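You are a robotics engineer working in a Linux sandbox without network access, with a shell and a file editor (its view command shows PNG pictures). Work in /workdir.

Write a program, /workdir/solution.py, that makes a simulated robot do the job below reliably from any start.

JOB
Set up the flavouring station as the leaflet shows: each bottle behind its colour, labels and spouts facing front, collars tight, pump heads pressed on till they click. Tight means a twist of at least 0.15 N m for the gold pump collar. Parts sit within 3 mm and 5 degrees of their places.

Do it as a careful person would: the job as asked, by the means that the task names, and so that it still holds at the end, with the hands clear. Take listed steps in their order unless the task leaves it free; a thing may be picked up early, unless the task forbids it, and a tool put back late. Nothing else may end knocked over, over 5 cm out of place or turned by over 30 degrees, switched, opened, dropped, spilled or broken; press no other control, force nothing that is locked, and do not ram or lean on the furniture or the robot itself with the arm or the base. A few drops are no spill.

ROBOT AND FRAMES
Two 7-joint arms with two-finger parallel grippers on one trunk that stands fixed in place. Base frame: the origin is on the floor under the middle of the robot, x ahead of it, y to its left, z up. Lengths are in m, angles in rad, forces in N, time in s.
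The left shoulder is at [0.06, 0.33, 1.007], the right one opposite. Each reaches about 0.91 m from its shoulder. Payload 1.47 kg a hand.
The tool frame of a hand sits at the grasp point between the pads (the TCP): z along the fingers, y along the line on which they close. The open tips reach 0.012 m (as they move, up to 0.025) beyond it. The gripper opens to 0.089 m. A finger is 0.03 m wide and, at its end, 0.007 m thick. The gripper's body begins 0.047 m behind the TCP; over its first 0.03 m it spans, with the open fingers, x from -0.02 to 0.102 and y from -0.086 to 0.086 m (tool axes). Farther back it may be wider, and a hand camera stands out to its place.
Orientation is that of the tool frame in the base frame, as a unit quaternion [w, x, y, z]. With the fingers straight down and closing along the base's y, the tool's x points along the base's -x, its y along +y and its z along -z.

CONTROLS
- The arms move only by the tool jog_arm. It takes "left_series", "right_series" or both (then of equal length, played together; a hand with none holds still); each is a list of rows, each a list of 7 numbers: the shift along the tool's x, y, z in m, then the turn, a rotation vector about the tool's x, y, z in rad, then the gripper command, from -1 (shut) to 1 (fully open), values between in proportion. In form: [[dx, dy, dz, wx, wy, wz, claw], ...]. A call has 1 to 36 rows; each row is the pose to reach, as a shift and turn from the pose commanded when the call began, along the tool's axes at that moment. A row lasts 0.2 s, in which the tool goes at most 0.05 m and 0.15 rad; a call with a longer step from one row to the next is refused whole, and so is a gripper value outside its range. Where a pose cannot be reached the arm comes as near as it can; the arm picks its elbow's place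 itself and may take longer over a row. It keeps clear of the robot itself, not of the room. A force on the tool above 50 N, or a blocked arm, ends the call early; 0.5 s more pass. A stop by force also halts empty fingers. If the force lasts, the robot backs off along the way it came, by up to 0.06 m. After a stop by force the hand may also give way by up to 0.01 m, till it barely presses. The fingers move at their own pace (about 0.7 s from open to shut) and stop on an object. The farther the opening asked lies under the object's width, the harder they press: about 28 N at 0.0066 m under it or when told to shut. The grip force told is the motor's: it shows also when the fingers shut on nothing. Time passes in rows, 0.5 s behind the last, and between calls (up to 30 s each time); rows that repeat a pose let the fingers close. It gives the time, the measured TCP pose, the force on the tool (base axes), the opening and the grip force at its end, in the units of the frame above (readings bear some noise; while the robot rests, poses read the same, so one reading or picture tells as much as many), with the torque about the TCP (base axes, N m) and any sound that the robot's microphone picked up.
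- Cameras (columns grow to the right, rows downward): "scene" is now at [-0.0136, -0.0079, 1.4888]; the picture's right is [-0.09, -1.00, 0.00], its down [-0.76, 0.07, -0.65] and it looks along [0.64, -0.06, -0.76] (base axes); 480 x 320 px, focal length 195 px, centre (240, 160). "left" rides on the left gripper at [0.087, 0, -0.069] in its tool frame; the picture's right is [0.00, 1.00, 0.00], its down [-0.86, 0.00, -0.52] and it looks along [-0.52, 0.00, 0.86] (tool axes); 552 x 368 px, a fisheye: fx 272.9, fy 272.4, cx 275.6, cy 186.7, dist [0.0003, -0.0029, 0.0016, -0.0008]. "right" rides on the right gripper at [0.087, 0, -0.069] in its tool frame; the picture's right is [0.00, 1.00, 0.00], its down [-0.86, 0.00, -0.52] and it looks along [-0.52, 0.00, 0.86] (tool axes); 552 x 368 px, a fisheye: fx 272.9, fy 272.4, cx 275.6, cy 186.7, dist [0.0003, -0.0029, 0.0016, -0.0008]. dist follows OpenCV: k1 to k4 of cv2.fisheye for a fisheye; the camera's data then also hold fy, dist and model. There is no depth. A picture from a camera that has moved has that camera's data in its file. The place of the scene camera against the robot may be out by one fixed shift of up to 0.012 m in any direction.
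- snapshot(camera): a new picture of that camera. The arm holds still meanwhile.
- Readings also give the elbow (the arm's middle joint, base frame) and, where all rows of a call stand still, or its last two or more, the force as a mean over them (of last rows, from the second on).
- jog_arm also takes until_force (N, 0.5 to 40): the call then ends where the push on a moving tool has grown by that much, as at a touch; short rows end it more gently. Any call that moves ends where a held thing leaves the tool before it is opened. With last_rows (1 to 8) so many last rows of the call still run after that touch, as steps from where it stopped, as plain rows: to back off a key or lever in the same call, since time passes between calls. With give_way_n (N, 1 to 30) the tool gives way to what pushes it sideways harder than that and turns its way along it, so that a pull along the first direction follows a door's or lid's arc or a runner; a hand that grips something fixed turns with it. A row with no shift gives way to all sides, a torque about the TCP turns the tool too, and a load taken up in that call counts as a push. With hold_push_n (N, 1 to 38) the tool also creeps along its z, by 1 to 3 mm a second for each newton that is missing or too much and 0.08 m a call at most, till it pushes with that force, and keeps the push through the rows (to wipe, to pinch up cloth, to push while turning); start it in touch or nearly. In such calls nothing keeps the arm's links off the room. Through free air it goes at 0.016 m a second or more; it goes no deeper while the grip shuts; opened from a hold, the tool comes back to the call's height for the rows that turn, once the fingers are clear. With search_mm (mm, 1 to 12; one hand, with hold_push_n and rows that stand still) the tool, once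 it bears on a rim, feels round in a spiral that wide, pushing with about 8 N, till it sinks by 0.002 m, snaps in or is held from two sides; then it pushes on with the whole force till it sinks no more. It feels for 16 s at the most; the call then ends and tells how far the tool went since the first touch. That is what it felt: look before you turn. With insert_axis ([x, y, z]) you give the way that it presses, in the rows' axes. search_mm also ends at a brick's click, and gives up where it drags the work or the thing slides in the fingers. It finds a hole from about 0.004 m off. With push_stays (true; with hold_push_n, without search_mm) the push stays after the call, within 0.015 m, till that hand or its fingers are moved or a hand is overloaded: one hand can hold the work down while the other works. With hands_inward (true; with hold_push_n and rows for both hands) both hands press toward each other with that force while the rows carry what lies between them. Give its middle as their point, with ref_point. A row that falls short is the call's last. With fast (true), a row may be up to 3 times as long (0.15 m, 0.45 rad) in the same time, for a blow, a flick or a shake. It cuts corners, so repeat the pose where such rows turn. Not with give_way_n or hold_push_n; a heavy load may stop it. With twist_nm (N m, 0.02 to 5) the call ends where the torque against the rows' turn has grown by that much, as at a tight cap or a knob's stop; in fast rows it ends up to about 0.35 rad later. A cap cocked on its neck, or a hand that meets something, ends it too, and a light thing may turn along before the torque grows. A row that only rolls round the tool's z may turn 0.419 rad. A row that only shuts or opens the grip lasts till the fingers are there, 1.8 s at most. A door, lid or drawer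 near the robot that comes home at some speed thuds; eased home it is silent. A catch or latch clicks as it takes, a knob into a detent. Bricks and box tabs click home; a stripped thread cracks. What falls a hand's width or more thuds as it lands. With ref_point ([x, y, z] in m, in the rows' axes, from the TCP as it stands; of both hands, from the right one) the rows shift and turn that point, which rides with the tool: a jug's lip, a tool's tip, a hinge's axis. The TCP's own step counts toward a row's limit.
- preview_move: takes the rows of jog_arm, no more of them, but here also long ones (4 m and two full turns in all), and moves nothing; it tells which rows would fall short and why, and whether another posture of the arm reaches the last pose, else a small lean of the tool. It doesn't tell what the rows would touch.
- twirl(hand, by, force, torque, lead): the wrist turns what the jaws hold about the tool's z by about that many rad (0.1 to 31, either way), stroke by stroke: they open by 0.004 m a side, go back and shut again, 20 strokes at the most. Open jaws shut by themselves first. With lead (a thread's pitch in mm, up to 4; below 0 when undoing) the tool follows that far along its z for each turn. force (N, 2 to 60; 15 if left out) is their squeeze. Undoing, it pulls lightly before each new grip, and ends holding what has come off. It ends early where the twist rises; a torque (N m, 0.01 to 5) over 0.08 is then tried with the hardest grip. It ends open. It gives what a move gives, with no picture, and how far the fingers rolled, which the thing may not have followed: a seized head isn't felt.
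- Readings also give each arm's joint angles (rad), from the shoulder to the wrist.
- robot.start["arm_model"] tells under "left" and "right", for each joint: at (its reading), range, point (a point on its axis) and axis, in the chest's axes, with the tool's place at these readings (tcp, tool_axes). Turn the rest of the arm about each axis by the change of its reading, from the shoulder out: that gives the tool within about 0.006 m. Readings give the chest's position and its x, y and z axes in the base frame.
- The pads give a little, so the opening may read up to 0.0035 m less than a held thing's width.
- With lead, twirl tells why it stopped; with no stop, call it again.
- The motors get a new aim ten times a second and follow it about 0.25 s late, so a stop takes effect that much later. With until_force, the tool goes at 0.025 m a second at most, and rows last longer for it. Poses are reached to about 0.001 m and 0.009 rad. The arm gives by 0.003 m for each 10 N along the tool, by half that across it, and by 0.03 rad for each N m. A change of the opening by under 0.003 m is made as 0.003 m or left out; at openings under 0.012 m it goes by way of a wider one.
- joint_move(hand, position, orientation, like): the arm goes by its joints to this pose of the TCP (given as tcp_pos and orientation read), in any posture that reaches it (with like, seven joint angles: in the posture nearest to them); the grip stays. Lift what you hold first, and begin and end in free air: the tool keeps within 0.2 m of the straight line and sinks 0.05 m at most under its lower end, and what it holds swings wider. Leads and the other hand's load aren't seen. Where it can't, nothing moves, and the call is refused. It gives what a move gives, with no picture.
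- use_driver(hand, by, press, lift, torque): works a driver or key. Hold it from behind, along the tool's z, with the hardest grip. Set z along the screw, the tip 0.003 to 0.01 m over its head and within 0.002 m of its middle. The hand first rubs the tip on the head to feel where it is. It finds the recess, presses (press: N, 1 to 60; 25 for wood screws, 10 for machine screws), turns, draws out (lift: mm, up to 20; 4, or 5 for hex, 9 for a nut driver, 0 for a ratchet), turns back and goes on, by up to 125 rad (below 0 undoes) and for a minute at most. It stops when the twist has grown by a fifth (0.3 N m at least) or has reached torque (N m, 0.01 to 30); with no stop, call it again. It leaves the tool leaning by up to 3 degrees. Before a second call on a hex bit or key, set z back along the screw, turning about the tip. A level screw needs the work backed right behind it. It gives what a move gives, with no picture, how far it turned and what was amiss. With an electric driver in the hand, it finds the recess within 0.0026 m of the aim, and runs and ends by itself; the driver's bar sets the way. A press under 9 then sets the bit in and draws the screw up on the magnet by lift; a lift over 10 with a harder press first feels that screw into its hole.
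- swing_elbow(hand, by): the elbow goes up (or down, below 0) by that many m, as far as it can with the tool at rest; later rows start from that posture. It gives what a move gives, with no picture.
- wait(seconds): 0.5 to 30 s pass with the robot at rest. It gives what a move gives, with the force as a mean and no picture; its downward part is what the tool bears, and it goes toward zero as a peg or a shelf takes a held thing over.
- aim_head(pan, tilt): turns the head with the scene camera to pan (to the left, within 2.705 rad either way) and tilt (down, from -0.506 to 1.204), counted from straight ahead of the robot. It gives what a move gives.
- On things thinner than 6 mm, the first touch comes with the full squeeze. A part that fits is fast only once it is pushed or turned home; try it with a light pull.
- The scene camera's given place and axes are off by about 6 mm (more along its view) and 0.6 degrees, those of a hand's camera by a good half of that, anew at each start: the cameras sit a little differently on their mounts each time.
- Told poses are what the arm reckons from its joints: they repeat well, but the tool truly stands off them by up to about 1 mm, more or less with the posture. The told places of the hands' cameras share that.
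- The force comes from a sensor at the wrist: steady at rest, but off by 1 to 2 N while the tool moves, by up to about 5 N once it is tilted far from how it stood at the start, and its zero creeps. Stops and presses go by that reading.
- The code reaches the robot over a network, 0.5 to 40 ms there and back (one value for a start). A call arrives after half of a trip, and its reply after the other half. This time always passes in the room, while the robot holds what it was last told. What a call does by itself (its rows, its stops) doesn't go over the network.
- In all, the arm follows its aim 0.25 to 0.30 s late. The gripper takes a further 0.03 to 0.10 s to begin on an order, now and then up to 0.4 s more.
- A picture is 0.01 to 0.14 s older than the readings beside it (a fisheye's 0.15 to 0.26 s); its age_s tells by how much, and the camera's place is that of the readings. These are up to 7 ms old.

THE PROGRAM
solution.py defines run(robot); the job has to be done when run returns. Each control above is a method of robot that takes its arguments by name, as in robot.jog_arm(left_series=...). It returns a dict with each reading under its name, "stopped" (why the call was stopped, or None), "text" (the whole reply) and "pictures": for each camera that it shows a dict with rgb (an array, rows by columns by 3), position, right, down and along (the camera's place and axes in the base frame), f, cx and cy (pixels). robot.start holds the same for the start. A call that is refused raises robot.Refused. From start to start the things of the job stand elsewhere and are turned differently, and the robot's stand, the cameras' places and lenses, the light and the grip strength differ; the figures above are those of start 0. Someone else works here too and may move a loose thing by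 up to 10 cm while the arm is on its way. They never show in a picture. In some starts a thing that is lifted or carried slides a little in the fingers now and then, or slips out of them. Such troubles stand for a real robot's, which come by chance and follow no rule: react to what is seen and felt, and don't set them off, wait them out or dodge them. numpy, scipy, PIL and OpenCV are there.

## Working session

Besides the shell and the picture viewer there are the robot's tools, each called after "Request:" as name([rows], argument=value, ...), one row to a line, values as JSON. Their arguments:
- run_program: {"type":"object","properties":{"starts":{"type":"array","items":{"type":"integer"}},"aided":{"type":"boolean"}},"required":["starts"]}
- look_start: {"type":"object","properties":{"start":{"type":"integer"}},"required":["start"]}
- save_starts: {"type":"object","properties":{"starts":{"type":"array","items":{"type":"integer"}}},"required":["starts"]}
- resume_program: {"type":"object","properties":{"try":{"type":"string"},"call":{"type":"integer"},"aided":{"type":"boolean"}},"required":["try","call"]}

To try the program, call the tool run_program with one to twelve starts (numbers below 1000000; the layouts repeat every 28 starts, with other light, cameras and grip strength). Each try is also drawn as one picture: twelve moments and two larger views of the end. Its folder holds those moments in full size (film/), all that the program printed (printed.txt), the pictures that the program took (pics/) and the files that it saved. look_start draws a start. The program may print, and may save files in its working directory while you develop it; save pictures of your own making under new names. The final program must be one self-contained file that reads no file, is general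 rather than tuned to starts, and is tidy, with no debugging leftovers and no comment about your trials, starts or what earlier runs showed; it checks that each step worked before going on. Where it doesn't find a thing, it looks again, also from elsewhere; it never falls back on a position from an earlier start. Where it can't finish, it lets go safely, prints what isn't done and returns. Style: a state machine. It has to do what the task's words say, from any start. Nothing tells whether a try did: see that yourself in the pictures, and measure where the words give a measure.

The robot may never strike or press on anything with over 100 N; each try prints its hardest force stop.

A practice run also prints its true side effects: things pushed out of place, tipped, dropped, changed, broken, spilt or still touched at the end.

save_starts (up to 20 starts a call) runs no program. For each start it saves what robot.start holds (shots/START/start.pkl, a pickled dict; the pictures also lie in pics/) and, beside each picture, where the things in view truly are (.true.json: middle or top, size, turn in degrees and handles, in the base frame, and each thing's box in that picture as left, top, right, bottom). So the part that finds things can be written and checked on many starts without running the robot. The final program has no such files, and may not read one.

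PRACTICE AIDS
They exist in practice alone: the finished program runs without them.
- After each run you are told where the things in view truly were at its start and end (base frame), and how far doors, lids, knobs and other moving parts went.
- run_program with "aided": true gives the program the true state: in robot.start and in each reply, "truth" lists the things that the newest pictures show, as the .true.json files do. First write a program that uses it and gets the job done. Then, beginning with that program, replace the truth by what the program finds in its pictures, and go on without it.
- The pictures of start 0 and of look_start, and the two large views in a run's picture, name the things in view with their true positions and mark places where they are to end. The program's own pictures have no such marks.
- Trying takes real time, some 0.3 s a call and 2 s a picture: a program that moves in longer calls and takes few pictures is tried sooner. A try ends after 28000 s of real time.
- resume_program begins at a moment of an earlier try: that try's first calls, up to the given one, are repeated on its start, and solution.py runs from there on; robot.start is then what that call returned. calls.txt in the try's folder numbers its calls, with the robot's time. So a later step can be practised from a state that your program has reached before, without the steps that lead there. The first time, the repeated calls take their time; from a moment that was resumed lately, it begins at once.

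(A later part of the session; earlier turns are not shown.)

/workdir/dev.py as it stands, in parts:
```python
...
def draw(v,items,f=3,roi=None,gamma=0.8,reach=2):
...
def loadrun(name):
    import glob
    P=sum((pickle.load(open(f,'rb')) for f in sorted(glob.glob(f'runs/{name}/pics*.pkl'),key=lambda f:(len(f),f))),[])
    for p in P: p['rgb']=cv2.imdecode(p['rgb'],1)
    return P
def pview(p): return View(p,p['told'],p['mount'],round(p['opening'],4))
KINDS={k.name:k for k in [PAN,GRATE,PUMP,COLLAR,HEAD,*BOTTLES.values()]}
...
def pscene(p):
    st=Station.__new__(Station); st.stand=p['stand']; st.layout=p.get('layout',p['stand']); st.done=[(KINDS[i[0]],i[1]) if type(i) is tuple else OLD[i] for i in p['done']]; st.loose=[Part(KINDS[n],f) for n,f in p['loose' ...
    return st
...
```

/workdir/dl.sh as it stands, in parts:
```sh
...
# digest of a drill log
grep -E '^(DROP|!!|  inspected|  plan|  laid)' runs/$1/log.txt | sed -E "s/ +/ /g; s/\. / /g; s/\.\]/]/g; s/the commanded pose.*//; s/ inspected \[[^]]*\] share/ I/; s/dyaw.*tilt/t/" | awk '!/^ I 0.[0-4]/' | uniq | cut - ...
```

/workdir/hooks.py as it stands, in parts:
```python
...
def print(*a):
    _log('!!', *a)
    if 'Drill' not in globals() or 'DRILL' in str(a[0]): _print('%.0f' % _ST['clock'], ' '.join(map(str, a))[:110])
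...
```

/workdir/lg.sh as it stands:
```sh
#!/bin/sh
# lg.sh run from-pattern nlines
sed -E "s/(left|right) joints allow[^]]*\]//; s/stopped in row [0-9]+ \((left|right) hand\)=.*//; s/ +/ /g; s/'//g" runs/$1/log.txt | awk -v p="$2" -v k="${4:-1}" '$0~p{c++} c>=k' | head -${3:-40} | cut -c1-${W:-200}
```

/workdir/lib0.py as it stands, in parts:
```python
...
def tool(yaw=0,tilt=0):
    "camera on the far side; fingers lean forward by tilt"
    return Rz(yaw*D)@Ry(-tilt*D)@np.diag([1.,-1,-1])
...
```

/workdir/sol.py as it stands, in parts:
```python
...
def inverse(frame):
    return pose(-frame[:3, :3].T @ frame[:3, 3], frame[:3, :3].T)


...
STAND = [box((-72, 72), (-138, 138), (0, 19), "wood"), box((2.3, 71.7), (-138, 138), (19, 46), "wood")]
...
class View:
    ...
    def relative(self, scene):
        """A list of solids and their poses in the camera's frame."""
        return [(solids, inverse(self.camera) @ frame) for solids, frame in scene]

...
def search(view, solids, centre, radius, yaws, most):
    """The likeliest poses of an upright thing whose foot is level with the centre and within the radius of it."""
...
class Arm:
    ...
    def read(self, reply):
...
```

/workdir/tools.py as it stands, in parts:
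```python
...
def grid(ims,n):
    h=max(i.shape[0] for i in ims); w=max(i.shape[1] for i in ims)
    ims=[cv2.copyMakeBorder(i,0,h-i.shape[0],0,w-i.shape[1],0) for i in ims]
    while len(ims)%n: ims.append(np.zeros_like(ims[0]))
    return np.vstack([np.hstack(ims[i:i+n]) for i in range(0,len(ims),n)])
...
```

```bash
cd /workdir && W=150 ./lg.sh 020_start101 "CLOSE_IN..blue" 50; echo; W=150 ./lg.sh 020_start108 "CLOSE_IN..red" 42
```

```text
CLOSE_IN (blue bottle, blue)
 #440 619.5 join l n=0 [709.7 246.8 917.9] F [-0.3 -0.9 0.6] T 0.13 -0.02 0.11 op 56.7 J [ 0.3 0.4 -0.2 2.1 -0.1 0. 0.2] 
 #441 620.2 jog_ l n=1 [709.3 246.7 917.7] F [-0.6 -0.8 0.4] T 0.12 -0.06 0.10 op 56.7 J [ 0.3 0.4 -0.2 2.1 -0.1 0. 0.2] 
 #442 pic 46
 seen -
GRASP (blue bottle, blue)
 #443 621.4 jog_ l n=3 [709.4 246.6 913.9] F [-0.5 -0.9 0.8] T 0.13 -0.02 0.11 op 56.7 J [ 0.3 0.4 -0.2 2.1 -0.1 0. 0.2] 
 #444 624.8 jog_ l n=14 {until_force: 6} [709.3 246.8 857.8] F [-0.4 -1.3 0.8] T 0.17 0.00 0.15 op 56.7 J [ 0.3 0.5 -0.2 2.1 -0.1 -0.1 0.2] 
 #445 626.4 jog_ l n=2 [709.4 246.8 858.2] F [-0.5 -1. 0.9] T 0.16 0.02 0.13 op 48.3 J [ 0.3 0.5 -0.2 2.1 -0.1 -0.1 0.2] 
 #446 628.2 jog_ l n=6 [708.9 247. 883.4] F [-0.4 -0.9 -0.9] T 0.13 0.00 0.10 op 48.3 J [ 0.3 0.4 -0.2 2.1 -0.1 -0.1 0.2] 
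BRING (blue bottle, blue)
 #447 629.0 join l n=0 [708.3 246.2 928.2] F [-0.3 -1.2 -0.9] T 0.15 0.03 0.13 op 48.3 J [ 0.3 0.3 -0.2 2.1 -0.1 0.1 0.2] 
 #448 630.3 join l n=0 [710.6 101.6 927.6] F [-0.4 -0.6 -1.1] T 0.07 -0.01 0.07 op 48.3 J [ 0.7 0.5 -0.4 1.9 -0.3 0.2 0.6] 
 #449 632.2 join l n=0 [713.4 -41. 928.8] F [-0.6 -1.2 -1. ] T 0.15 -0.02 0.13 op 48.3 J [ 0.9 0.7 -0.4 1.5 -0.3 0.4 0.9] 
 #450 633.8 join l n=0 [712.3 -42.9 923.3] F [-0.6 -1.2 -0.8] T 0.15 0.00 0.13 op 48.3 J [ 0.9 0.7 -0.4 1.5 -0.3 0.4 0.9] 
 #451 634.5 jog_ l n=1 [712.4 -42.8 923.5] F [-0.3 -1.2 -1. ] T 0.16 0.02 0.13 op 48.3 J [ 0.9 0.7 -0.4 1.5 -0.3 0.4 0.9] 
 #452 pic 47
 share 0.92
 carried -
 stand -
 target [0. 0. 0.] 
INSERT (blue bottle, blue)
 #453 636.7 jog_ l n=8 [771.1 -43.1 923.7] F [-0.6 -0.9 -0.9] T 0.12 -0.01 0.09 op 48.3 J [ 0.7 0.9 -0.3 1.1 -0.2 0.6 0.8] 
 #454 639.5 jog_ l n=12 {until_force: 3.5} [770.9 -43.7 896.8] F [-0.9 -2.2 -1.2] T 0.00 0.05 0.08 op 48.0 J [ 0.7 0.9 -0.3 1.1 -0.2 0.5 0.8] stopped 
 #455 641.0 jog_ l n=5 [772.2 -41.6 904.3] F [-0.5 -0.9 -0.7] T 0.13 0.02 0.11 op 48.0 J [ 0.7 0.9 -0.3 1.1 -0.2 0.5 0.8] 
 #456 642.0 jog_ l n=2 [772.7 -42.5 904.4] F [-0.4 -1. -0.2] T 0.13 0.06 0.11 op 48.0 J [ 0.7 0.9 -0.3 1.1 -0.2 0.5 0.8] 
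 #457 643.0 jog_ l n=2 [772.8 -42.3 902.3] F [-0.8 -0.9 -0.9] T 0.12 -0.03 0.09 op 48.0 J [ 0.7 0.9 -0.3 1.1 -0.2 0.5 0.8] 
 #458 644.3 jog_ l n=5 {until_force: 3.5} [773.1 -42.6 900.4] F [-0.4 -1. 1. ] T 0.08 -0.05 0.11 op 48.0 J [ 0.7 0.9 -0.3 1.1 -0.2 0.5 0.8] stopped in
 #459 645.8 jog_ l n=5 [768.7 -43. 906.5] F [-0.5 -0.8 -1. ] T 0.11 -0.02 0.09 op 48.0 J [ 0.7 0.9 -0.3 1.2 -0.2 0.5 0.8] 
 #460 647.5 jog_ l n=7 {until_force: 3.5} [769.2 -43.2 898. ] F [ 1. -1.8 0.5] T 0.07 -0.17 0.07 op 48.0 J [ 0.7 0.9 -0.3 1.2 -0.2 0.5 0.8] stopped in
 #461 649.1 jog_ l n=5 [770.2 -40.4 904. ] F [-0.5 -1. -0.8] T 0.14 0.00 0.12 op 48.0 J [ 0.7 0.9 -0.3 1.2 -0.2 0.5 0.8] 
 #462 650.0 jog_ l n=2 [770.2 -40.5 904.1] F [-0.4 -1.1 -0.8] T 0.14 0.02 0.12 op 48.0 J [ 0.7 0.9 -0.3 1.2 -0.2 0.5 0.8] 
 #463 650.9 jog_ l n=2 [770.3 -40.3 903.6] F [-0.7 -1.1 -0.6] T 0.15 0.01 0.12 op 48.0 J [ 0.7 0.9 -0.3 1.2 -0.2 0.5 0.8] 
 #464 652.4 jog_ l n=6 {until_force: 3.5} [770.4 -40.9 900.2] F [-0.8 -1.3 1. ] T 0.18 -0.07 0.13 op 48.0 J [ 0.7 0.9 -0.3 1.2 -0.2 0.5 0.8] stopped i
 #465 653.9 jog_ l n=5 [770.2 -44.6 906. ] F [-0.6 -1. -0.6] T 0.13 0.01 0.11 op 48.0 J [ 0.7 0.9 -0.3 1.1 -0.2 0.5 0.8] 
 #466 654.9 jog_ l n=2 [770.2 -44.6 906.1] F [-0.6 -0.8 -0.6] T 0.11 0.02 0.10 op 48.0 J [ 0.7 0.9 -0.3 1.1 -0.2 0.5 0.8] 
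 #467 655.8 jog_ l n=2 [771. -44.3 906.4] F [-0.7 -1.2 -0.8] T 0.15 -0.01 0.13 op 48.0 J [ 0.7 0.9 -0.3 1.1 -0.2 0.5 0.8] 
 #468 657.5 jog_ l n=7 {until_force: 3.5} [770.9 -44.2 896.5] F [-0.5 -1. -0.9] T 0.15 0.01 0.11 op 48.0 J [ 0.7 0.9 -0.3 1.1 -0.2 0.5 0.8] stopped in
 #469 659.2 jog_ l n=5 [774.4 -43.2 903.8] F [-0.7 -1. -0.9] T 0.13 -0.03 0.11 op 48.0 J [ 0.7 0.9 -0.3 1.1 -0.2 0.5 0.8] 
 #470 660.2 jog_ l n=2 [775.7 -43. 903.5] F [-0.7 -1.1 -0.8] T 0.14 -0.01 0.12 op 48.0 J [ 0.7 0.9 -0.3 1.1 -0.2 0.5 0.8] 
 #471 661.1 jog_ l n=2 [774.9 -43.1 902.9] F [-0.5 -1.1 -0.7] T 0.14 0.02 0.12 op 48.0 J [ 0.7 0.9 -0.3 1.1 -0.2 0.5 0.8] 
 #472 662.4 jog_ l n=5 {until_force: 3.5} [775.4 -43.6 900.4] F [-0.6 -0.9 0.7] T 0.10 -0.05 0.11 op 48.0 J [ 0.7 1. -0.3 1.1 -0.2 0.5 0.8] stopped in
 #473 663.9 jog_ l n=5 [765.4 -42.1 906.4] F [-0.6 -1.3 -0.8] T 0.16 0.00 0.14 op 48.0 J [ 0.8 0.9 -0.3 1.2 -0.2 0.5 0.8] 
 #474 664.9 jog_ l n=2 [765.8 -42.8 906.7] F [-0.5 -1.1 -0.8] T 0.14 0.01 0.12 op 48.0 J [ 0.8 0.9 -0.3 1.2 -0.2 0.5 0.8] 
 #475 665.8 jog_ l n=2 [766.1 -42.3 905.8] F [-0.4 -1. -1. ] T 0.13 0.00 0.11 op 48.0 J [ 0.8 0.9 -0.3 1.2 -0.2 0.5 0.8] 
 #476 667.3 jog_ l n=6 {until_force: 3.5} [766.5 -42.8 900.3] F [-0.8 -0.9 1. ] T 0.10 0.02 0.11 op 48.0 J [ 0.8 0.9 -0.3 1.2 -0.2 0.5 0.8] stopped in
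 #477 669.0 jog_ l n=5 [773.5 -39.3 906. ] F [-0.6 -1. -0.8] T 0.13 0.01 0.12 op 48.0 J [ 0.7 0.9 -0.3 1.1 -0.2 0.5 0.8] 
 #478 670.0 jog_ l n=2 [773.5 -39.3 906.1] F [-0.6 -0.9 -0.8] T 0.12 -0.01 0.11 op 48.0 J [ 0.7 0.9 -0.3 1.1 -0.2 0.5 0.8] 
 #479 671.6 jog_ l n=2 [772.9 -39.9 906.9] F [-0.5 -0.5 -0.9] T 0.09 0.01 0.07 op 48.0 J [ 0.7 0.9 -0.3 1.1 -0.2 0.5 0.8] 
 #480 673.2 jog_ l n=7 {until_force: 3.5} [773.6 -40. 900.6] F [-0.2 -1.4 0.9] T 0.11 -0.06 0.14 op 48.0 J [ 0.7 0.9 -0.3 1.1 -0.2 0.5 0.8] stopped in

CLOSE_IN (red bottle, red)
 #272 370.5 join l n=0 [696.3 275.2 917.8] F [-0.1 0.6 -0.3] T -0.07 -0.01 -0.05 op 57.7 J [ 0.1 0.3 0. 2.1 -0. 0.2 0. ] 
 #273 371.3 jog_ l n=1 [696.3 275.2 917.8] F [-0.2 0.6 -0.4] T -0.07 -0.03 -0.06 op 57.7 J [ 0.1 0.3 0. 2.1 -0. 0.2 0. ] 
 #274 pic 24
 seen -
GRASP (red bottle, red)
 #275 372.6 jog_ l n=3 [696. 275.6 913.3] F [-0.2 0.6 -0.1] T -0.06 0.00 -0.05 op 57.7 J [ 0.1 0.3 0. 2.1 -0. 0.1 0. ] 
 #276 376.9 jog_ l n=15 {until_force: 6} [696.2 276.1 857.6] F [-0.1 0.7 0. ] T -0.08 0.02 -0.06 op 57.7 J [ 0.1 0.4 -0. 2.1 -0. 0. 0. ] 
 #277 378.1 jog_ l n=2 [696.3 276.2 857.6] F [-0.1 0.7 0. ] T -0.08 0.07 -0.05 op 47.9 J [ 0.1 0.4 0. 2.1 -0. 0. 0. ] 
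 #278 379.9 jog_ l n=6 [695.9 275.9 882.5] F [-0.2 0.6 -2.1] T -0.07 -0.02 -0.06 op 47.9 J [ 0.1 0.4 0. 2.1 -0. 0.1 0. ] 
BRING (red bottle, red)
 #279 380.8 join l n=0 [696.1 276. 927.8] F [-0.1 0.6 -2.1] T -0.07 0.01 -0.06 op 47.9 J [ 0.1 0.3 0. 2.1 -0. 0.2 0. ] 
 #280 383.0 join l n=0 [703.8 125.7 927.4] F [-0.2 0.5 -1.9] T -0.05 0.00 -0.05 op 47.9 J [ 0.5 0.4 -0.2 1.9 -0.3 0.3 0.6] 
 #281 384.2 join l n=0 [712.3 -25.5 928.6] F [-0.1 0.5 -1.8] T -0.07 0.03 -0.05 op 47.9 J [ 0.8 0.7 -0.3 1.4 -0.3 0.5 0.8] 
 #282 385.8 join l n=0 [711.7 -27.6 923.4] F [-0.2 0.5 -1.9] T -0.05 0.01 -0.05 op 47.9 J [ 0.8 0.7 -0.3 1.4 -0.3 0.5 0.8] 
 #283 386.6 jog_ l n=1 [711.8 -27.4 923.9] F [-0.1 0.7 -1.8] T -0.08 0.01 -0.07 op 47.9 J [ 0.8 0.7 -0.3 1.4 -0.3 0.5 0.8] 
 #284 pic 25
 share 0.92
 carried -
 stand -
 target [0. 0. 0.] 
INSERT (red bottle, red)
 #285 388.9 jog_ l n=8 [771.7 -28.5 924.1] F [ 0. 0.5 -1.8] T -0.05 0.03 -0.05 op 47.9 J [ 0.7 0.9 -0.2 1.1 -0.2 0.7 0.7] 
 #286 391.9 jog_ l n=13 {until_force: 3.5} [771.5 -28.6 896.8] F [-1.1 0.5 -1.2] T -0.08 0.12 -0.09 op 47.9 J [ 0.7 0.9 -0.3 1.1 -0.2 0.6 0.7] stopped
 #287 393.4 jog_ l n=5 [773.7 -28.5 903.6] F [-0.3 0.6 -1.7] T -0.07 0.01 -0.07 op 47.9 J [ 0.7 0.9 -0.2 1.1 -0.2 0.6 0.7] 
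 #288 394.4 jog_ l n=2 [773.8 -28.4 903.1] F [-0.2 0.6 -1.9] T -0.07 0.00 -0.06 op 47.9 J [ 0.7 0.9 -0.2 1.1 -0.2 0.6 0.7] 
 #289 395.6 jog_ l n=6 {until_force: 3.5} [774.2 -28.5 899.7] F [-0.2 0.5 -0.6] T -0.07 -0.01 -0.05 op 47.9 J [ 0.7 0.9 -0.2 1.1 -0.2 0.6 0.7] stopped
 #290 397.2 jog_ l n=5 [769.8 -27.8 906.1] F [-0.1 0.8 -1.6] T -0.08 0.04 -0.08 op 47.9 J [ 0.7 0.9 -0.2 1.1 -0.2 0.6 0.7] 
 #291 398.1 jog_ l n=2 [769.8 -27.8 906. ] F [-0.2 0.7 -1.8] T -0.07 0.01 -0.07 op 47.9 J [ 0.7 0.9 -0.2 1.1 -0.2 0.6 0.7] 
 #292 399.1 jog_ l n=2 [769.9 -29. 905.3] F [-0.1 0.6 -2. ] T -0.07 0.01 -0.07 op 47.9 J [ 0.7 0.9 -0.2 1.1 -0.2 0.6 0.7] 
 #293 400.8 jog_ l n=6 {until_force: 3.5} [770.2 -29. 896.9] F [ 0. 0.5 -1.6] T -0.05 0.01 -0.05 op 47.9 J [ 0.7 0.9 -0.3 1.1 -0.2 0.6 0.7] stopped in
 #294 402.3 jog_ l n=5 [770.9 -26.1 902.6] F [ 0. 0.5 -1.6] T -0.06 0.04 -0.06 op 47.9 J [ 0.7 0.9 -0.3 1.1 -0.2 0.6 0.7] 
 #295 403.3 jog_ l n=2 [771.3 -26.3 903. ] F [-0.1 0.6 -1.8] T -0.06 0.02 -0.06 op 47.9 J [ 0.7 0.9 -0.2 1.1 -0.2 0.6 0.7] 
 #296 404.3 jog_ l n=2 [771.3 -26.2 902.4] F [-0.1 0.5 -1.8] T -0.05 0.02 -0.06 op 47.9 J [ 0.7 0.9 -0.2 1.1 -0.2 0.6 0.7] 
 #297 405.8 jog_ l n=5 {until_force: 3.5} [771.5 -26.9 895.4] F [-0.4 -0.4 -1.8] T -0.16 0.06 -0.08 op 47.9 J [ 0.7 0.9 -0.2 1.1 -0.2 0.6 0.7] stopped
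 #298 407.4 jog_ l n=5 [771.3 -30.2 902.6] F [-0.3 0.4 -1.7] T -0.04 0.00 -0.05 op 47.9 J [ 0.7 0.9 -0.3 1.1 -0.2 0.6 0.7] 
 #299 408.3 jog_ l n=2 [771.5 -30.1 902.1] F [-0.2 0.5 -1.6] T -0.06 0.03 -0.05 op 47.9 J [ 0.7 0.9 -0.2 1.1 -0.2 0.6 0.7] 
 #300 409.3 jog_ l n=2 [771.7 -30.2 901.9] F [-0.2 0.6 -1.7] T -0.06 0.02 -0.06 op 47.9 J [ 0.7 0.9 -0.3 1.1 -0.2 0.6 0.7] 
 #301 410.6 jog_ l n=5 {until_force: 3.5} [771.8 -29.5 897.2] F [-0.4 1.1 -0.4] T -0.01 0.05 -0.06 op 47.9 J [ 0.7 0.9 -0.3 1.1 -0.2 0.6 0.7] stopped 
 #302 412.2 jog_ l n=5 [775.7 -29.2 903.1] F [ 0. 0.4 -1.7] T -0.04 0.04 -0.05 op 47.9 J [ 0.7 0.9 -0.2 1.1 -0.2 0.6 0.7] 
 #303 413.2 jog_ l n=2 [775.8 -29.2 903.5] F [-0.2 0.4 -1.8] T -0.04 0.01 -0.04 op 47.9 J [ 0.7 0.9 -0.2 1.1 -0.2 0.6 0.7] 
 #304 414.1 jog_ l n=2 [776.4 -28.7 903.6] F [-0.1 0.3 -1.8] T -0.02 0.02 -0.04 op 47.9 J [ 0.7 0.9 -0.2 1.1 -0.2 0.6 0.7] 
```

```bash
cd /workdir && cat > a1.py <<'E'
from dev import *
ims=[]
for run,i in (('020_start101',47),('020_start108',25),('020_start108',22),('020_start107',None)):
    P=loadrun(run)
    if i is None: i=[k for k,p in enumerate(P) if p['tag']=='bring' and 'bottle' in p['part'][0]][0]
    if P[i]['tag']!='bring': i=[k for k,p in enumerate(P) if p['tag']=='bring' and 'bottle' in p['part'][0]][0]
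    p=P[i]; v=pview(p); st=pscene(p); kind=KINDS[p['part'][0]]
    H=v.tool@p['in_hand']
    ims.append(draw(v,[(kind.detail,inverse(v.camera)@H,[]),(STAND,inverse(v.camera)@p['stand'],v.relative([(kind.solids,H)]))],f=2))
cv2.imwrite('v/a.png',grid(ims,2))
E
OMP_NUM_THREADS=1 python3 a1.py
```

```text
(no output)
```

View /workdir/v/a.png

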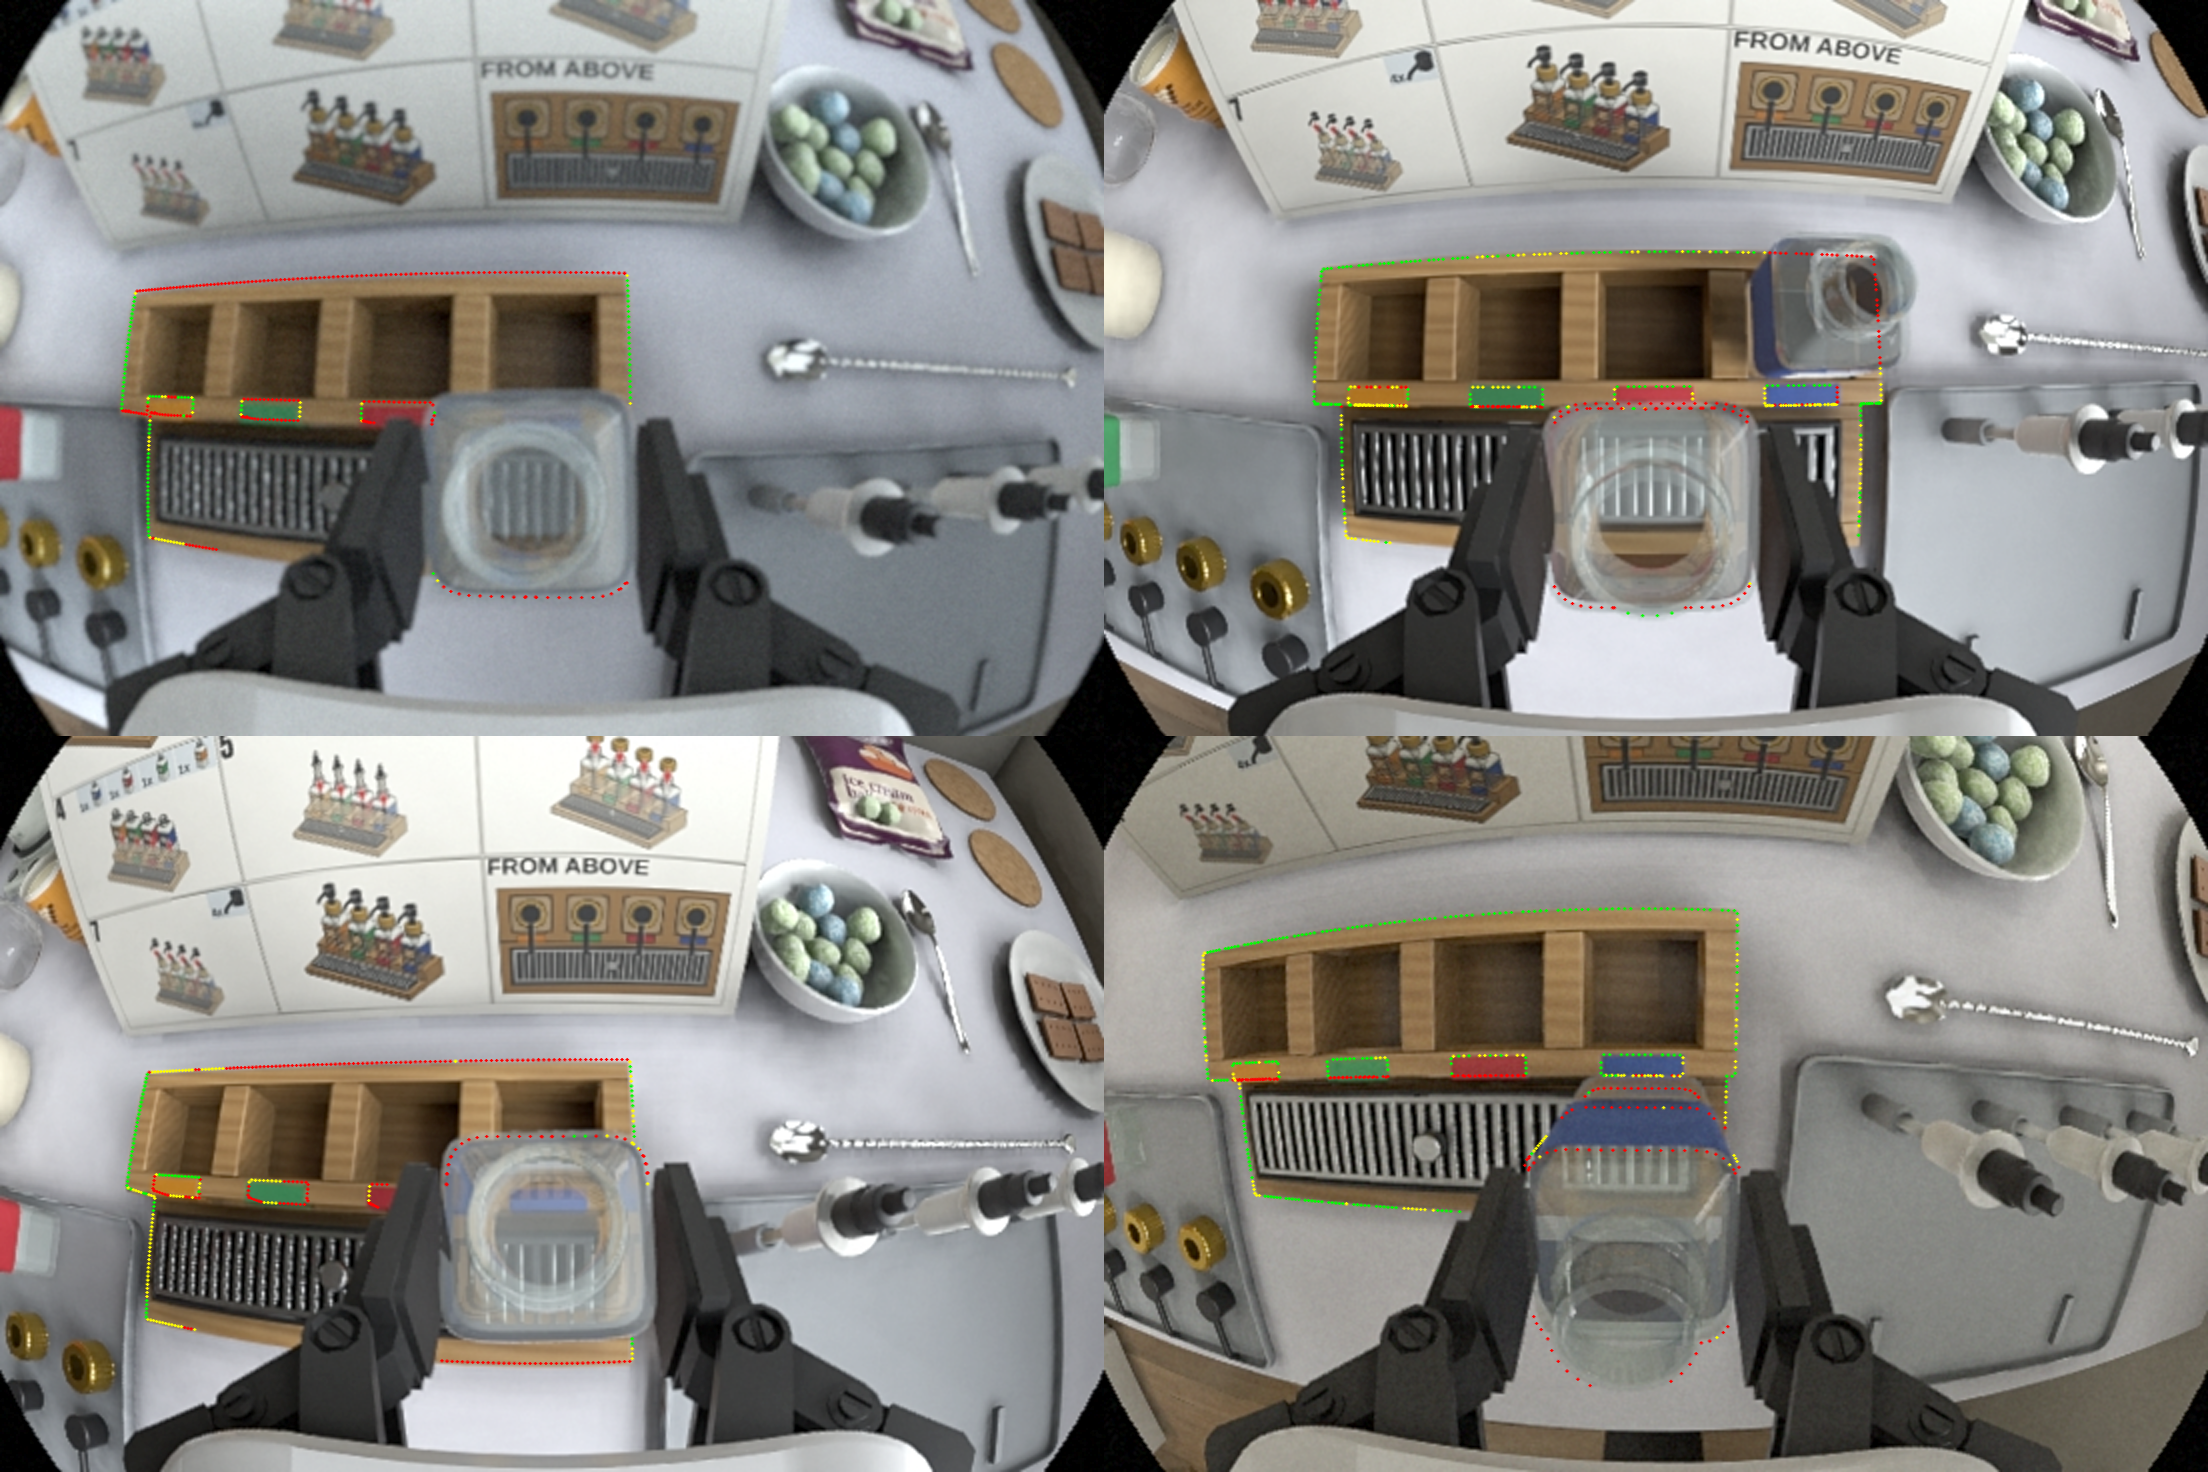

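```bash
cd /workdir && cat > a2.py <<'E'
import re,sys,glob
for d in sorted(glob.glob('runs/%s_*'%sys.argv[1])):
    L=open(d+'/log.txt').read().split('\n'); out=[]; cur=None; tilt=''
    for l in L:
        m=re.match(r'  part .* (left|right) tilt (\d+)',l)
        if m: tilt=m[1][0]+m[2]
        if re.match('[A-Z]',l):
            cur=None
            if l.startswith('INSERT') and sys.argv[2] in l.split(',')[0]: cur=[l.split("'")[3][0]+':'+tilt]; out.append(cur)
        elif cur is not None and 'until_force' in l and 'stopped' in l:
            m=re.search(r'\[([^\]]*)\] F \[([^\]]*)\]',l); cur.append('%.0f'%float(m[1].split()[2]))
    print(d[-3:],' | '.join(' '.join(c) for c in out))
E
python3 a2.py 020 bottle; python3 a2.py 017 bottle; for k in pump collar head; do echo $k; python3 a2.py 020 $k; done
```

```text
100 b:r45 864 | r:l45 865 | g:l35 864 | o:l25 864
101 b:l40 897 900 898 900 896 900 900 901 898 901 900
102 b:l20 865 | r:l20 869 | g:l20 866 | o:l20 865
103 b:r45 896 896 865 | r:l45 895 897 864 | g:l35 865 | o:l25 902 902 872
104 
105 b:r45 897 898 865 | r:l45 895 898 865 | g:l35 865 | o:l25 864
106 b:l25 866 | r:l20 865 | g:l20 865 | o:l20 865
107 b:l20 903 903 900 903 903 904 896 903 904 903 904
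108 b:l50 896 898 865 | r:l35 897 900 897 895 897 900 900 900 900 900 899
109 b:l25 866 | r:l20 865 | g:l20 864 | o:l20 865
110 b:l20 865 | r:l20 899 901 869 | g:l20 864 | o:l20 864
111 b:l20 865 | r:l20 865 | g:l20 865 | o:l20 865
t12 o:l20 864 | g:l20 875 | r:l25 865 | b:l30 896 897 896 884
t32 o:l20 866 | g:l20 865 | r:l20 896 865 | b:l20 866
t43 o:l20 865 | g:l25 866 | r:l30 866 | b:r30 866
t56 o:l20 899 888 | g:l20 865 | r:l30 898 901 868 | b:r20 883
t57 o:l20 905 905 904 905 905 905 906 907 904 | o:l20 898 898 897 902 898 904 901 903 903
t59 o:l20 865 | g:l25 866 | r:l30 896 900 874 | b:l40 865
t61 o:l20 865 | g:l20 866 | r:l20 877 | b:l20 866
t63 o:l20 897 897 896 865 | g:l30 865 | r:l35 865 | b:l45 895 898 896 896 894 899 897 899 898 | b:l50 895 896 886
t66 o:l20 865 | g:l20 866 | r:l25 899 865 | b:l30 898 901 867
t69 o:l20 864 | g:l20 896 883 | r:l25 865 | b:l35 898 898 880
t72 o:l25 866 | g:l35 897 901 873 | r:l45 896 899 866 | b:r45 881
t82 o:l20 888 | g:l20 865 | r:l20 865 | b:l20 865
pump
100 o:r40 921 | g:r30 921 | r:r25 921 | b:r20 921
101 
102 o:l20 922 | g:r25 922 | r:r20 923 | b:r20 922
103 o:r40 922 | g:r30 923 | r:r25 925 | b:r20 922
104 
105 o:r40 921 | g:r30 922 | r:r25 924 | b:r20 921
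106 o:r25 922 | g:r20 922 | r:r20 922 | b:r20 922
107 
108 
109 o:r25 922 | g:r20 922 | r:r20 921 | b:r20 921
110 o:l20 921 | g:r30 922 | r:r20 922 | b:r20 921
111 o:l20 922 | g:l30 923 | r:r30 922 | b:r25 922
collar
100 b:r20 917 | r:l40 916 | g:l30 918 | o:l25 918
101 
102 b:l15 917 | r:l15 918 | g:l15 918 | o:l20 922
103 b:r20 931 | r:l40 919 | g:l30 919 | o:l25 918
104 
105 b:r20 918 | r:l40 918 | g:l35 918 | o:l25 921
106 b:l20 919 | r:l15 918 | g:l15 918 | o:l15 918
107 
108 
109 b:l20 918 | r:l15 917 | g:l15 917 | o:l15 917
110 b:l15 917 | r:l15 917 | g:l20 917 | o:l20 917
111 b:l20 918 | r:l20 918 | g:l20 918 | o:l20 918
head
100 b:r25 956 | r:l45 955 | g:l35 955 | o:l30 954
101 
102 b:l20 955 | r:l15 954 | g:l15 954 | o:l15 954
103 b:r25 956 | r:l45 955 | g:l35 954 | o:l30 956
104 
105 b:r25 956 | r:l45 953 | g:l35 954 | o:l30 956
106 b:l25 957 | r:l15 955 | g:l15 954 | o:l15 954
107 
108 
109 b:l25 956 | r:l15 954 | g:l15 955 | o:l15 954
110 b:l15 954 | r:l15 954 | g:l15 956 | o:l20 955
111 b:l25 956 | r:l20 956 | g:l20 955 | o:l20 956
```

```bash
cd /workdir && for s in 100 101 102 103 104 105 106 107 108 109 110 111; do echo $s $(grep -E "^TUCK|^  dip" runs/020_start$s/log.txt | sed -E "s/TUCK \('([a-z ]*)'.*/| \1/; s/  dip //; s/height //"); done; W=150 ./lg.sh 020_start101 "BRING..grate" 50
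```

```text
100 | drip pan True 0.6 | grate False 9.8 True -0.6
101 | drip pan True 0.6 | grate False 17.4 False 17.7 | grate True -2.1
102 | drip pan True -0.0 | grate False 9.0 False 3.6 | grate True -1.6
103 | drip pan False 10.1 False 10.2 | drip pan True 0.7 | grate True -1.3
104 | drip pan True 0.4 | grate False 4.6 False 17.4 | grate False 17.6 True -1.8
105 | drip pan True 0.4 | grate True -1.4
106 | drip pan True 0.4 | grate True -1.5
107 | drip pan False 9.0 False 4.3 | drip pan True -0.0 | grate True -1.0
108 | drip pan True 1.1 | grate False 3.4 True 2.4
109 | drip pan True -1.1 | grate True -1.3
110 | drip pan True -0.2 | grate True -1.4
111 | drip pan True -0.2 | grate False 10.3 False 4.6 | grate True -2.1
BRING (grate, None)
 #143 184.1 join r n=0 [ 553.6 -262.4 844.2] F [ 0.1 0. -0.9] T -0.01 0.00 0.00 op 14.1 J [ 0.1 0.1 0.1 2.4 0.1 0.3 -0.2] 
 #144 186.2 join r n=0 [ 599.5 -104.8 844.3] F [-0.1 -0.1 -1. ] T 0.00 -0.04 0.00 op 14.1 J [ 0.5 0.4 -0.1 2.1 -0.1 0.4 0.2] 
 #145 187.3 join r n=0 [621.4 -24.9 844.1] F [-0.2 0. -1. ] T 0.00 -0.04 0.00 op 14.1 J [ 0.6 0.5 -0.1 1.8 -0.1 0.5 0.4] 
 #146 188.6 join r n=0 [644.4 54.6 844.2] F [ 0.1 -0.1 -0.9] T 0.00 -0.01 0.00 op 14.1 J [ 0.7 0.7 -0.1 1.5 -0.1 0.6 0.4] 
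 #147 190.1 join r n=0 [644.3 55.4 840.2] F [ 0.1 -0.1 -0.7] T 0.00 -0.01 0.00 op 14.1 J [ 0.7 0.7 -0.1 1.5 -0.1 0.6 0.4] 
 #148 190.8 jog_ r n=1 [644.4 55.2 840.3] F [ 0.1 -0.1 -0.8] T 0.01 -0.01 0.01 op 14.1 J [ 0.7 0.7 -0.1 1.5 -0.1 0.6 0.4] 
 #149 pic 17
 share 0.94
 carried -
 share 0.99
 target [-1.2 0.9 0. ] 
TUCK (grate, None)
 #150 193.1 jog_ r n=8 [699.7 53.5 841.4] F [-0.1 0.1 -0.9] T -0.02 -0.03 0.00 op 14.1 J [ 0.7 0.8 -0.2 1.4 -0.2 0.5 0.5] 
 #151 194.0 jog_ r n=2 [700. 52.4 841.2] F [ 0. 0.2 -0.8] T -0.05 -0.01 -0.02 op 14.1 J [ 0.7 0.8 -0.2 1.4 -0.2 0.5 0.5] 
 #152 195.2 jog_ r n=3 [700. 52.4 841.1] F [ 0. 0.2 -0.9] T -0.05 -0.03 -0.02 op 14.1 J [ 0.7 0.8 -0.2 1.4 -0.2 0.5 0.5] 
 #153 199.4 jog_ r n=18 {until_force: 7} [700.6 52.6 824.8] F [ 0.3 0.1 -0.1] T -0.01 0.05 0.00 op 14.1 J [ 0.7 0.9 -0.2 1.4 -0.2 0.5 0.5] 
 #154 200.5 jog_ r n=3 [700.6 52.5 824.3] F [ 0.1 -0.2 -0.8] T 0.00 -0.02 0.01 op 14.1 J [ 0.7 0.9 -0.2 1.4 -0.2 0.5 0.5] 
 #155 201.7 jog_ r n=3 [700.6 52.5 824.4] F [ 0.1 -0.2 -0.8] T 0.01 -0.02 0.02 op 14.1 J [ 0.7 0.9 -0.2 1.4 -0.2 0.5 0.5] 
 #156 203.0 jog_ r n=4 [700.6 53.8 823.9] F [ 0.1 -0.2 -0.8] T 0.00 -0.01 0.01 op 14.1 J [ 0.7 0.9 -0.2 1.4 -0.2 0.5 0.5] 
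 #157 204.3 jog_ r n=4 [700.6 53.8 824. ] F [ 0.1 -0.1 -0.8] T 0.00 -0.01 0.01 op 14.1 J [ 0.7 0.9 -0.2 1.4 -0.2 0.5 0.5] 
 #158 205.7 jog_ r n=4 [700.6 54.8 823.8] F [ 0.1 0.1 -0.8] T -0.03 -0.02 -0.01 op 14.1 J [ 0.7 0.9 -0.2 1.4 -0.2 0.5 0.5] 
 #159 207.0 jog_ r n=4 [700.3 55.6 824.4] F [-0.1 0.1 -0.9] T -0.02 -0.06 -0.01 op 14.1 J [ 0.7 0.9 -0.2 1.4 -0.2 0.5 0.5] 
 #160 208.3 jog_ r n=4 [700.4 55.6 824.2] F [ 0. 0. -0.9] T -0.01 -0.05 -0.01 op 14.1 J [ 0.7 0.9 -0.2 1.4 -0.2 0.5 0.5] 
 #161 209.7 jog_ r n=4 [700.2 56.6 824.1] F [ 0.1 0. -1. ] T -0.02 -0.03 -0.01 op 14.1 J [ 0.7 0.9 -0.2 1.4 -0.2 0.5 0.5] 
 #162 211.0 jog_ r n=4 [700.3 57.9 824.8] F [ 0.2 0. -0.7] T 0.03 -0.01 -0.01 op 14.1 J [ 0.7 0.9 -0.2 1.4 -0.2 0.5 0.5] 
 #163 212.4 jog_ r n=4 [700.3 58.9 825.1] F [ 0. -0.3 0. ] T 0.15 -0.01 0.02 op 14.1 J [ 0.7 0.9 -0.2 1.4 -0.2 0.5 0.5] 
 #164 213.7 jog_ r n=4 [700.3 58.8 825. ] F [ 0.1 -0.1 -0.1] T 0.14 -0.01 0.00 op 14.1 J [ 0.7 0.9 -0.2 1.4 -0.2 0.5 0.5] 
 #165 215.0 jog_ r n=4 [700.2 60.1 824.7] F [ 0.1 -0.4 -0.1] T 0.10 -0.03 -0.02 op 14.1 J [ 0.7 0.9 -0.2 1.4 -0.2 0.5 0.5] 
 #166 216.4 jog_ r n=4 [700.2 61.1 824.5] F [ 0.2 -0.1 -0.2] T 0.10 -0.02 -0.01 op 14.1 J [ 0.7 0.9 -0.2 1.4 -0.2 0.5 0.5] 
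 #167 217.7 jog_ r n=4 [700.3 61. 824.5] F [ 0. 0.1 -0.3] T 0.10 -0.01 0.00 op 14.1 J [ 0.7 0.9 -0.2 1.4 -0.2 0.5 0.5] 
 #168 219.0 jog_ r n=4 [700.1 62.1 824.5] F [ 0.4 -0.5 -0.1] T 0.11 0.00 -0.01 op 14.1 J [ 0.7 0.9 -0.2 1.4 -0.2 0.5 0.5] 
 #169 220.4 jog_ r n=4 [700.8 63.2 824.6] F [ 0. -0.1 -0.1] T 0.10 -0.01 0.02 op 14.1 J [ 0.7 0.9 -0.2 1.4 -0.2 0.5 0.5] 
 #170 221.7 jog_ r n=4 [700.9 63.2 824.6] F [ 0. -0.1 -0.2] T 0.09 -0.01 0.02 op 14.1 J [ 0.7 0.9 -0.2 1.4 -0.2 0.5 0.5] 
 #171 223.1 jog_ r n=4 [700.5 64.4 824.5] F [ 0.2 -0.3 -0.4] T 0.06 0.01 0.01 op 14.1 J [ 0.7 0.9 -0.2 1.4 -0.2 0.5 0.5] 
 #172 224.4 jog_ r n=4 [700.3 65.3 824.7] F [ 0.2 -0.1 -0.2] T 0.06 0.01 0.00 op 14.1 J [ 0.7 0.9 -0.2 1.3 -0.2 0.5 0.5] 
 dip False height 17.4
 #173 226.3 jog_ r n=7 [702.3 49.8 842.5] F [ 0. 0.1 -1. ] T -0.03 -0.03 -0.01 op 14.1 J [ 0.7 0.8 -0.2 1.4 -0.2 0.5 0.5] 
 #174 227.3 jog_ r n=2 [702.3 48.9 842.1] F [-0.1 -0.1 -1. ] T 0.00 -0.06 0.00 op 14.1 J [ 0.7 0.8 -0.2 1.4 -0.2 0.5 0.5] 
 #175 228.2 jog_ r n=2 [702.5 48.9 841.9] F [ 0. -0.2 -1.1] T 0.02 -0.04 0.01 op 14.1 J [ 0.7 0.8 -0.2 1.4 -0.2 0.5 0.5] 
 #176 229.3 jog_ r n=3 [702.5 48.9 841.9] F [-0.1 -0.1 -0.9] T 0.00 -0.04 0.00 op 14.1 J [ 0.7 0.8 -0.2 1.4 -0.2 0.5 0.5] 
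 #177 233.5 jog_ r n=18 {until_force: 7} [702.4 48.5 824.2] F [ 0. -0.1 -0.8] T 0.01 -0.02 0.01 op 14.1 J [ 0.7 0.9 -0.2 1.4 -0.2 0.4 0.5] 
 #178 234.6 jog_ r n=3 [702.4 48.5 824.1] F [ 0.1 -0.2 -0.8] T 0.01 -0.01 0.01 op 14.1 J [ 0.7 0.9 -0.2 1.4 -0.2 0.4 0.5] 
 #179 235.7 jog_ r n=3 [702.4 48.5 824.1] F [ 0. -0.2 -0.8] T 0.02 -0.02 0.01 op 14.1 J [ 0.7 0.9 -0.2 1.4 -0.2 0.4 0.5] 
 #180 237.1 jog_ r n=4 [702.3 49.7 823.8] F [ 0.2 -0.1 -0.8] T 0.00 -0.01 0.00 op 14.1 J [ 0.7 0.9 -0.2 1.4 -0.2 0.4 0.5] 
 #181 238.4 jog_ r n=4 [702.3 49.7 823.9] F [ 0.1 -0.2 -0.8] T 0.01 -0.02 0.01 op 14.1 J [ 0.7 0.9 -0.2 1.4 -0.2 0.4 0.5] 
 #182 239.7 jog_ r n=4 [702.2 50.7 824.5] F [ 0. 0. -0.8] T 0.00 -0.02 0.00 op 14.1 J [ 0.7 0.9 -0.2 1.4 -0.2 0.5 0.5] 
 #183 241.1 jog_ r n=4 [701.7 51.6 823.8] F [ 0.1 0. -0.7] T -0.01 -0.01 0.00 op 14.1 J [ 0.7 0.9 -0.2 1.4 -0.2 0.5 0.5] 
 #184 242.4 jog_ r n=4 [702. 52.2 823.7] F [ 0. -0.1 -0.7] T 0.00 -0.02 0.00 op 14.1 J [ 0.7 0.9 -0.2 1.4 -0.2 0.5 0.5] 
 #185 243.8 jog_ r n=4 [702.5 52.9 824. ] F [ 0. 0. -0.9] T 0.00 -0.03 -0.01 op 14.1 J [ 0.7 0.9 -0.2 1.4 -0.2 0.5 0.5] 
```

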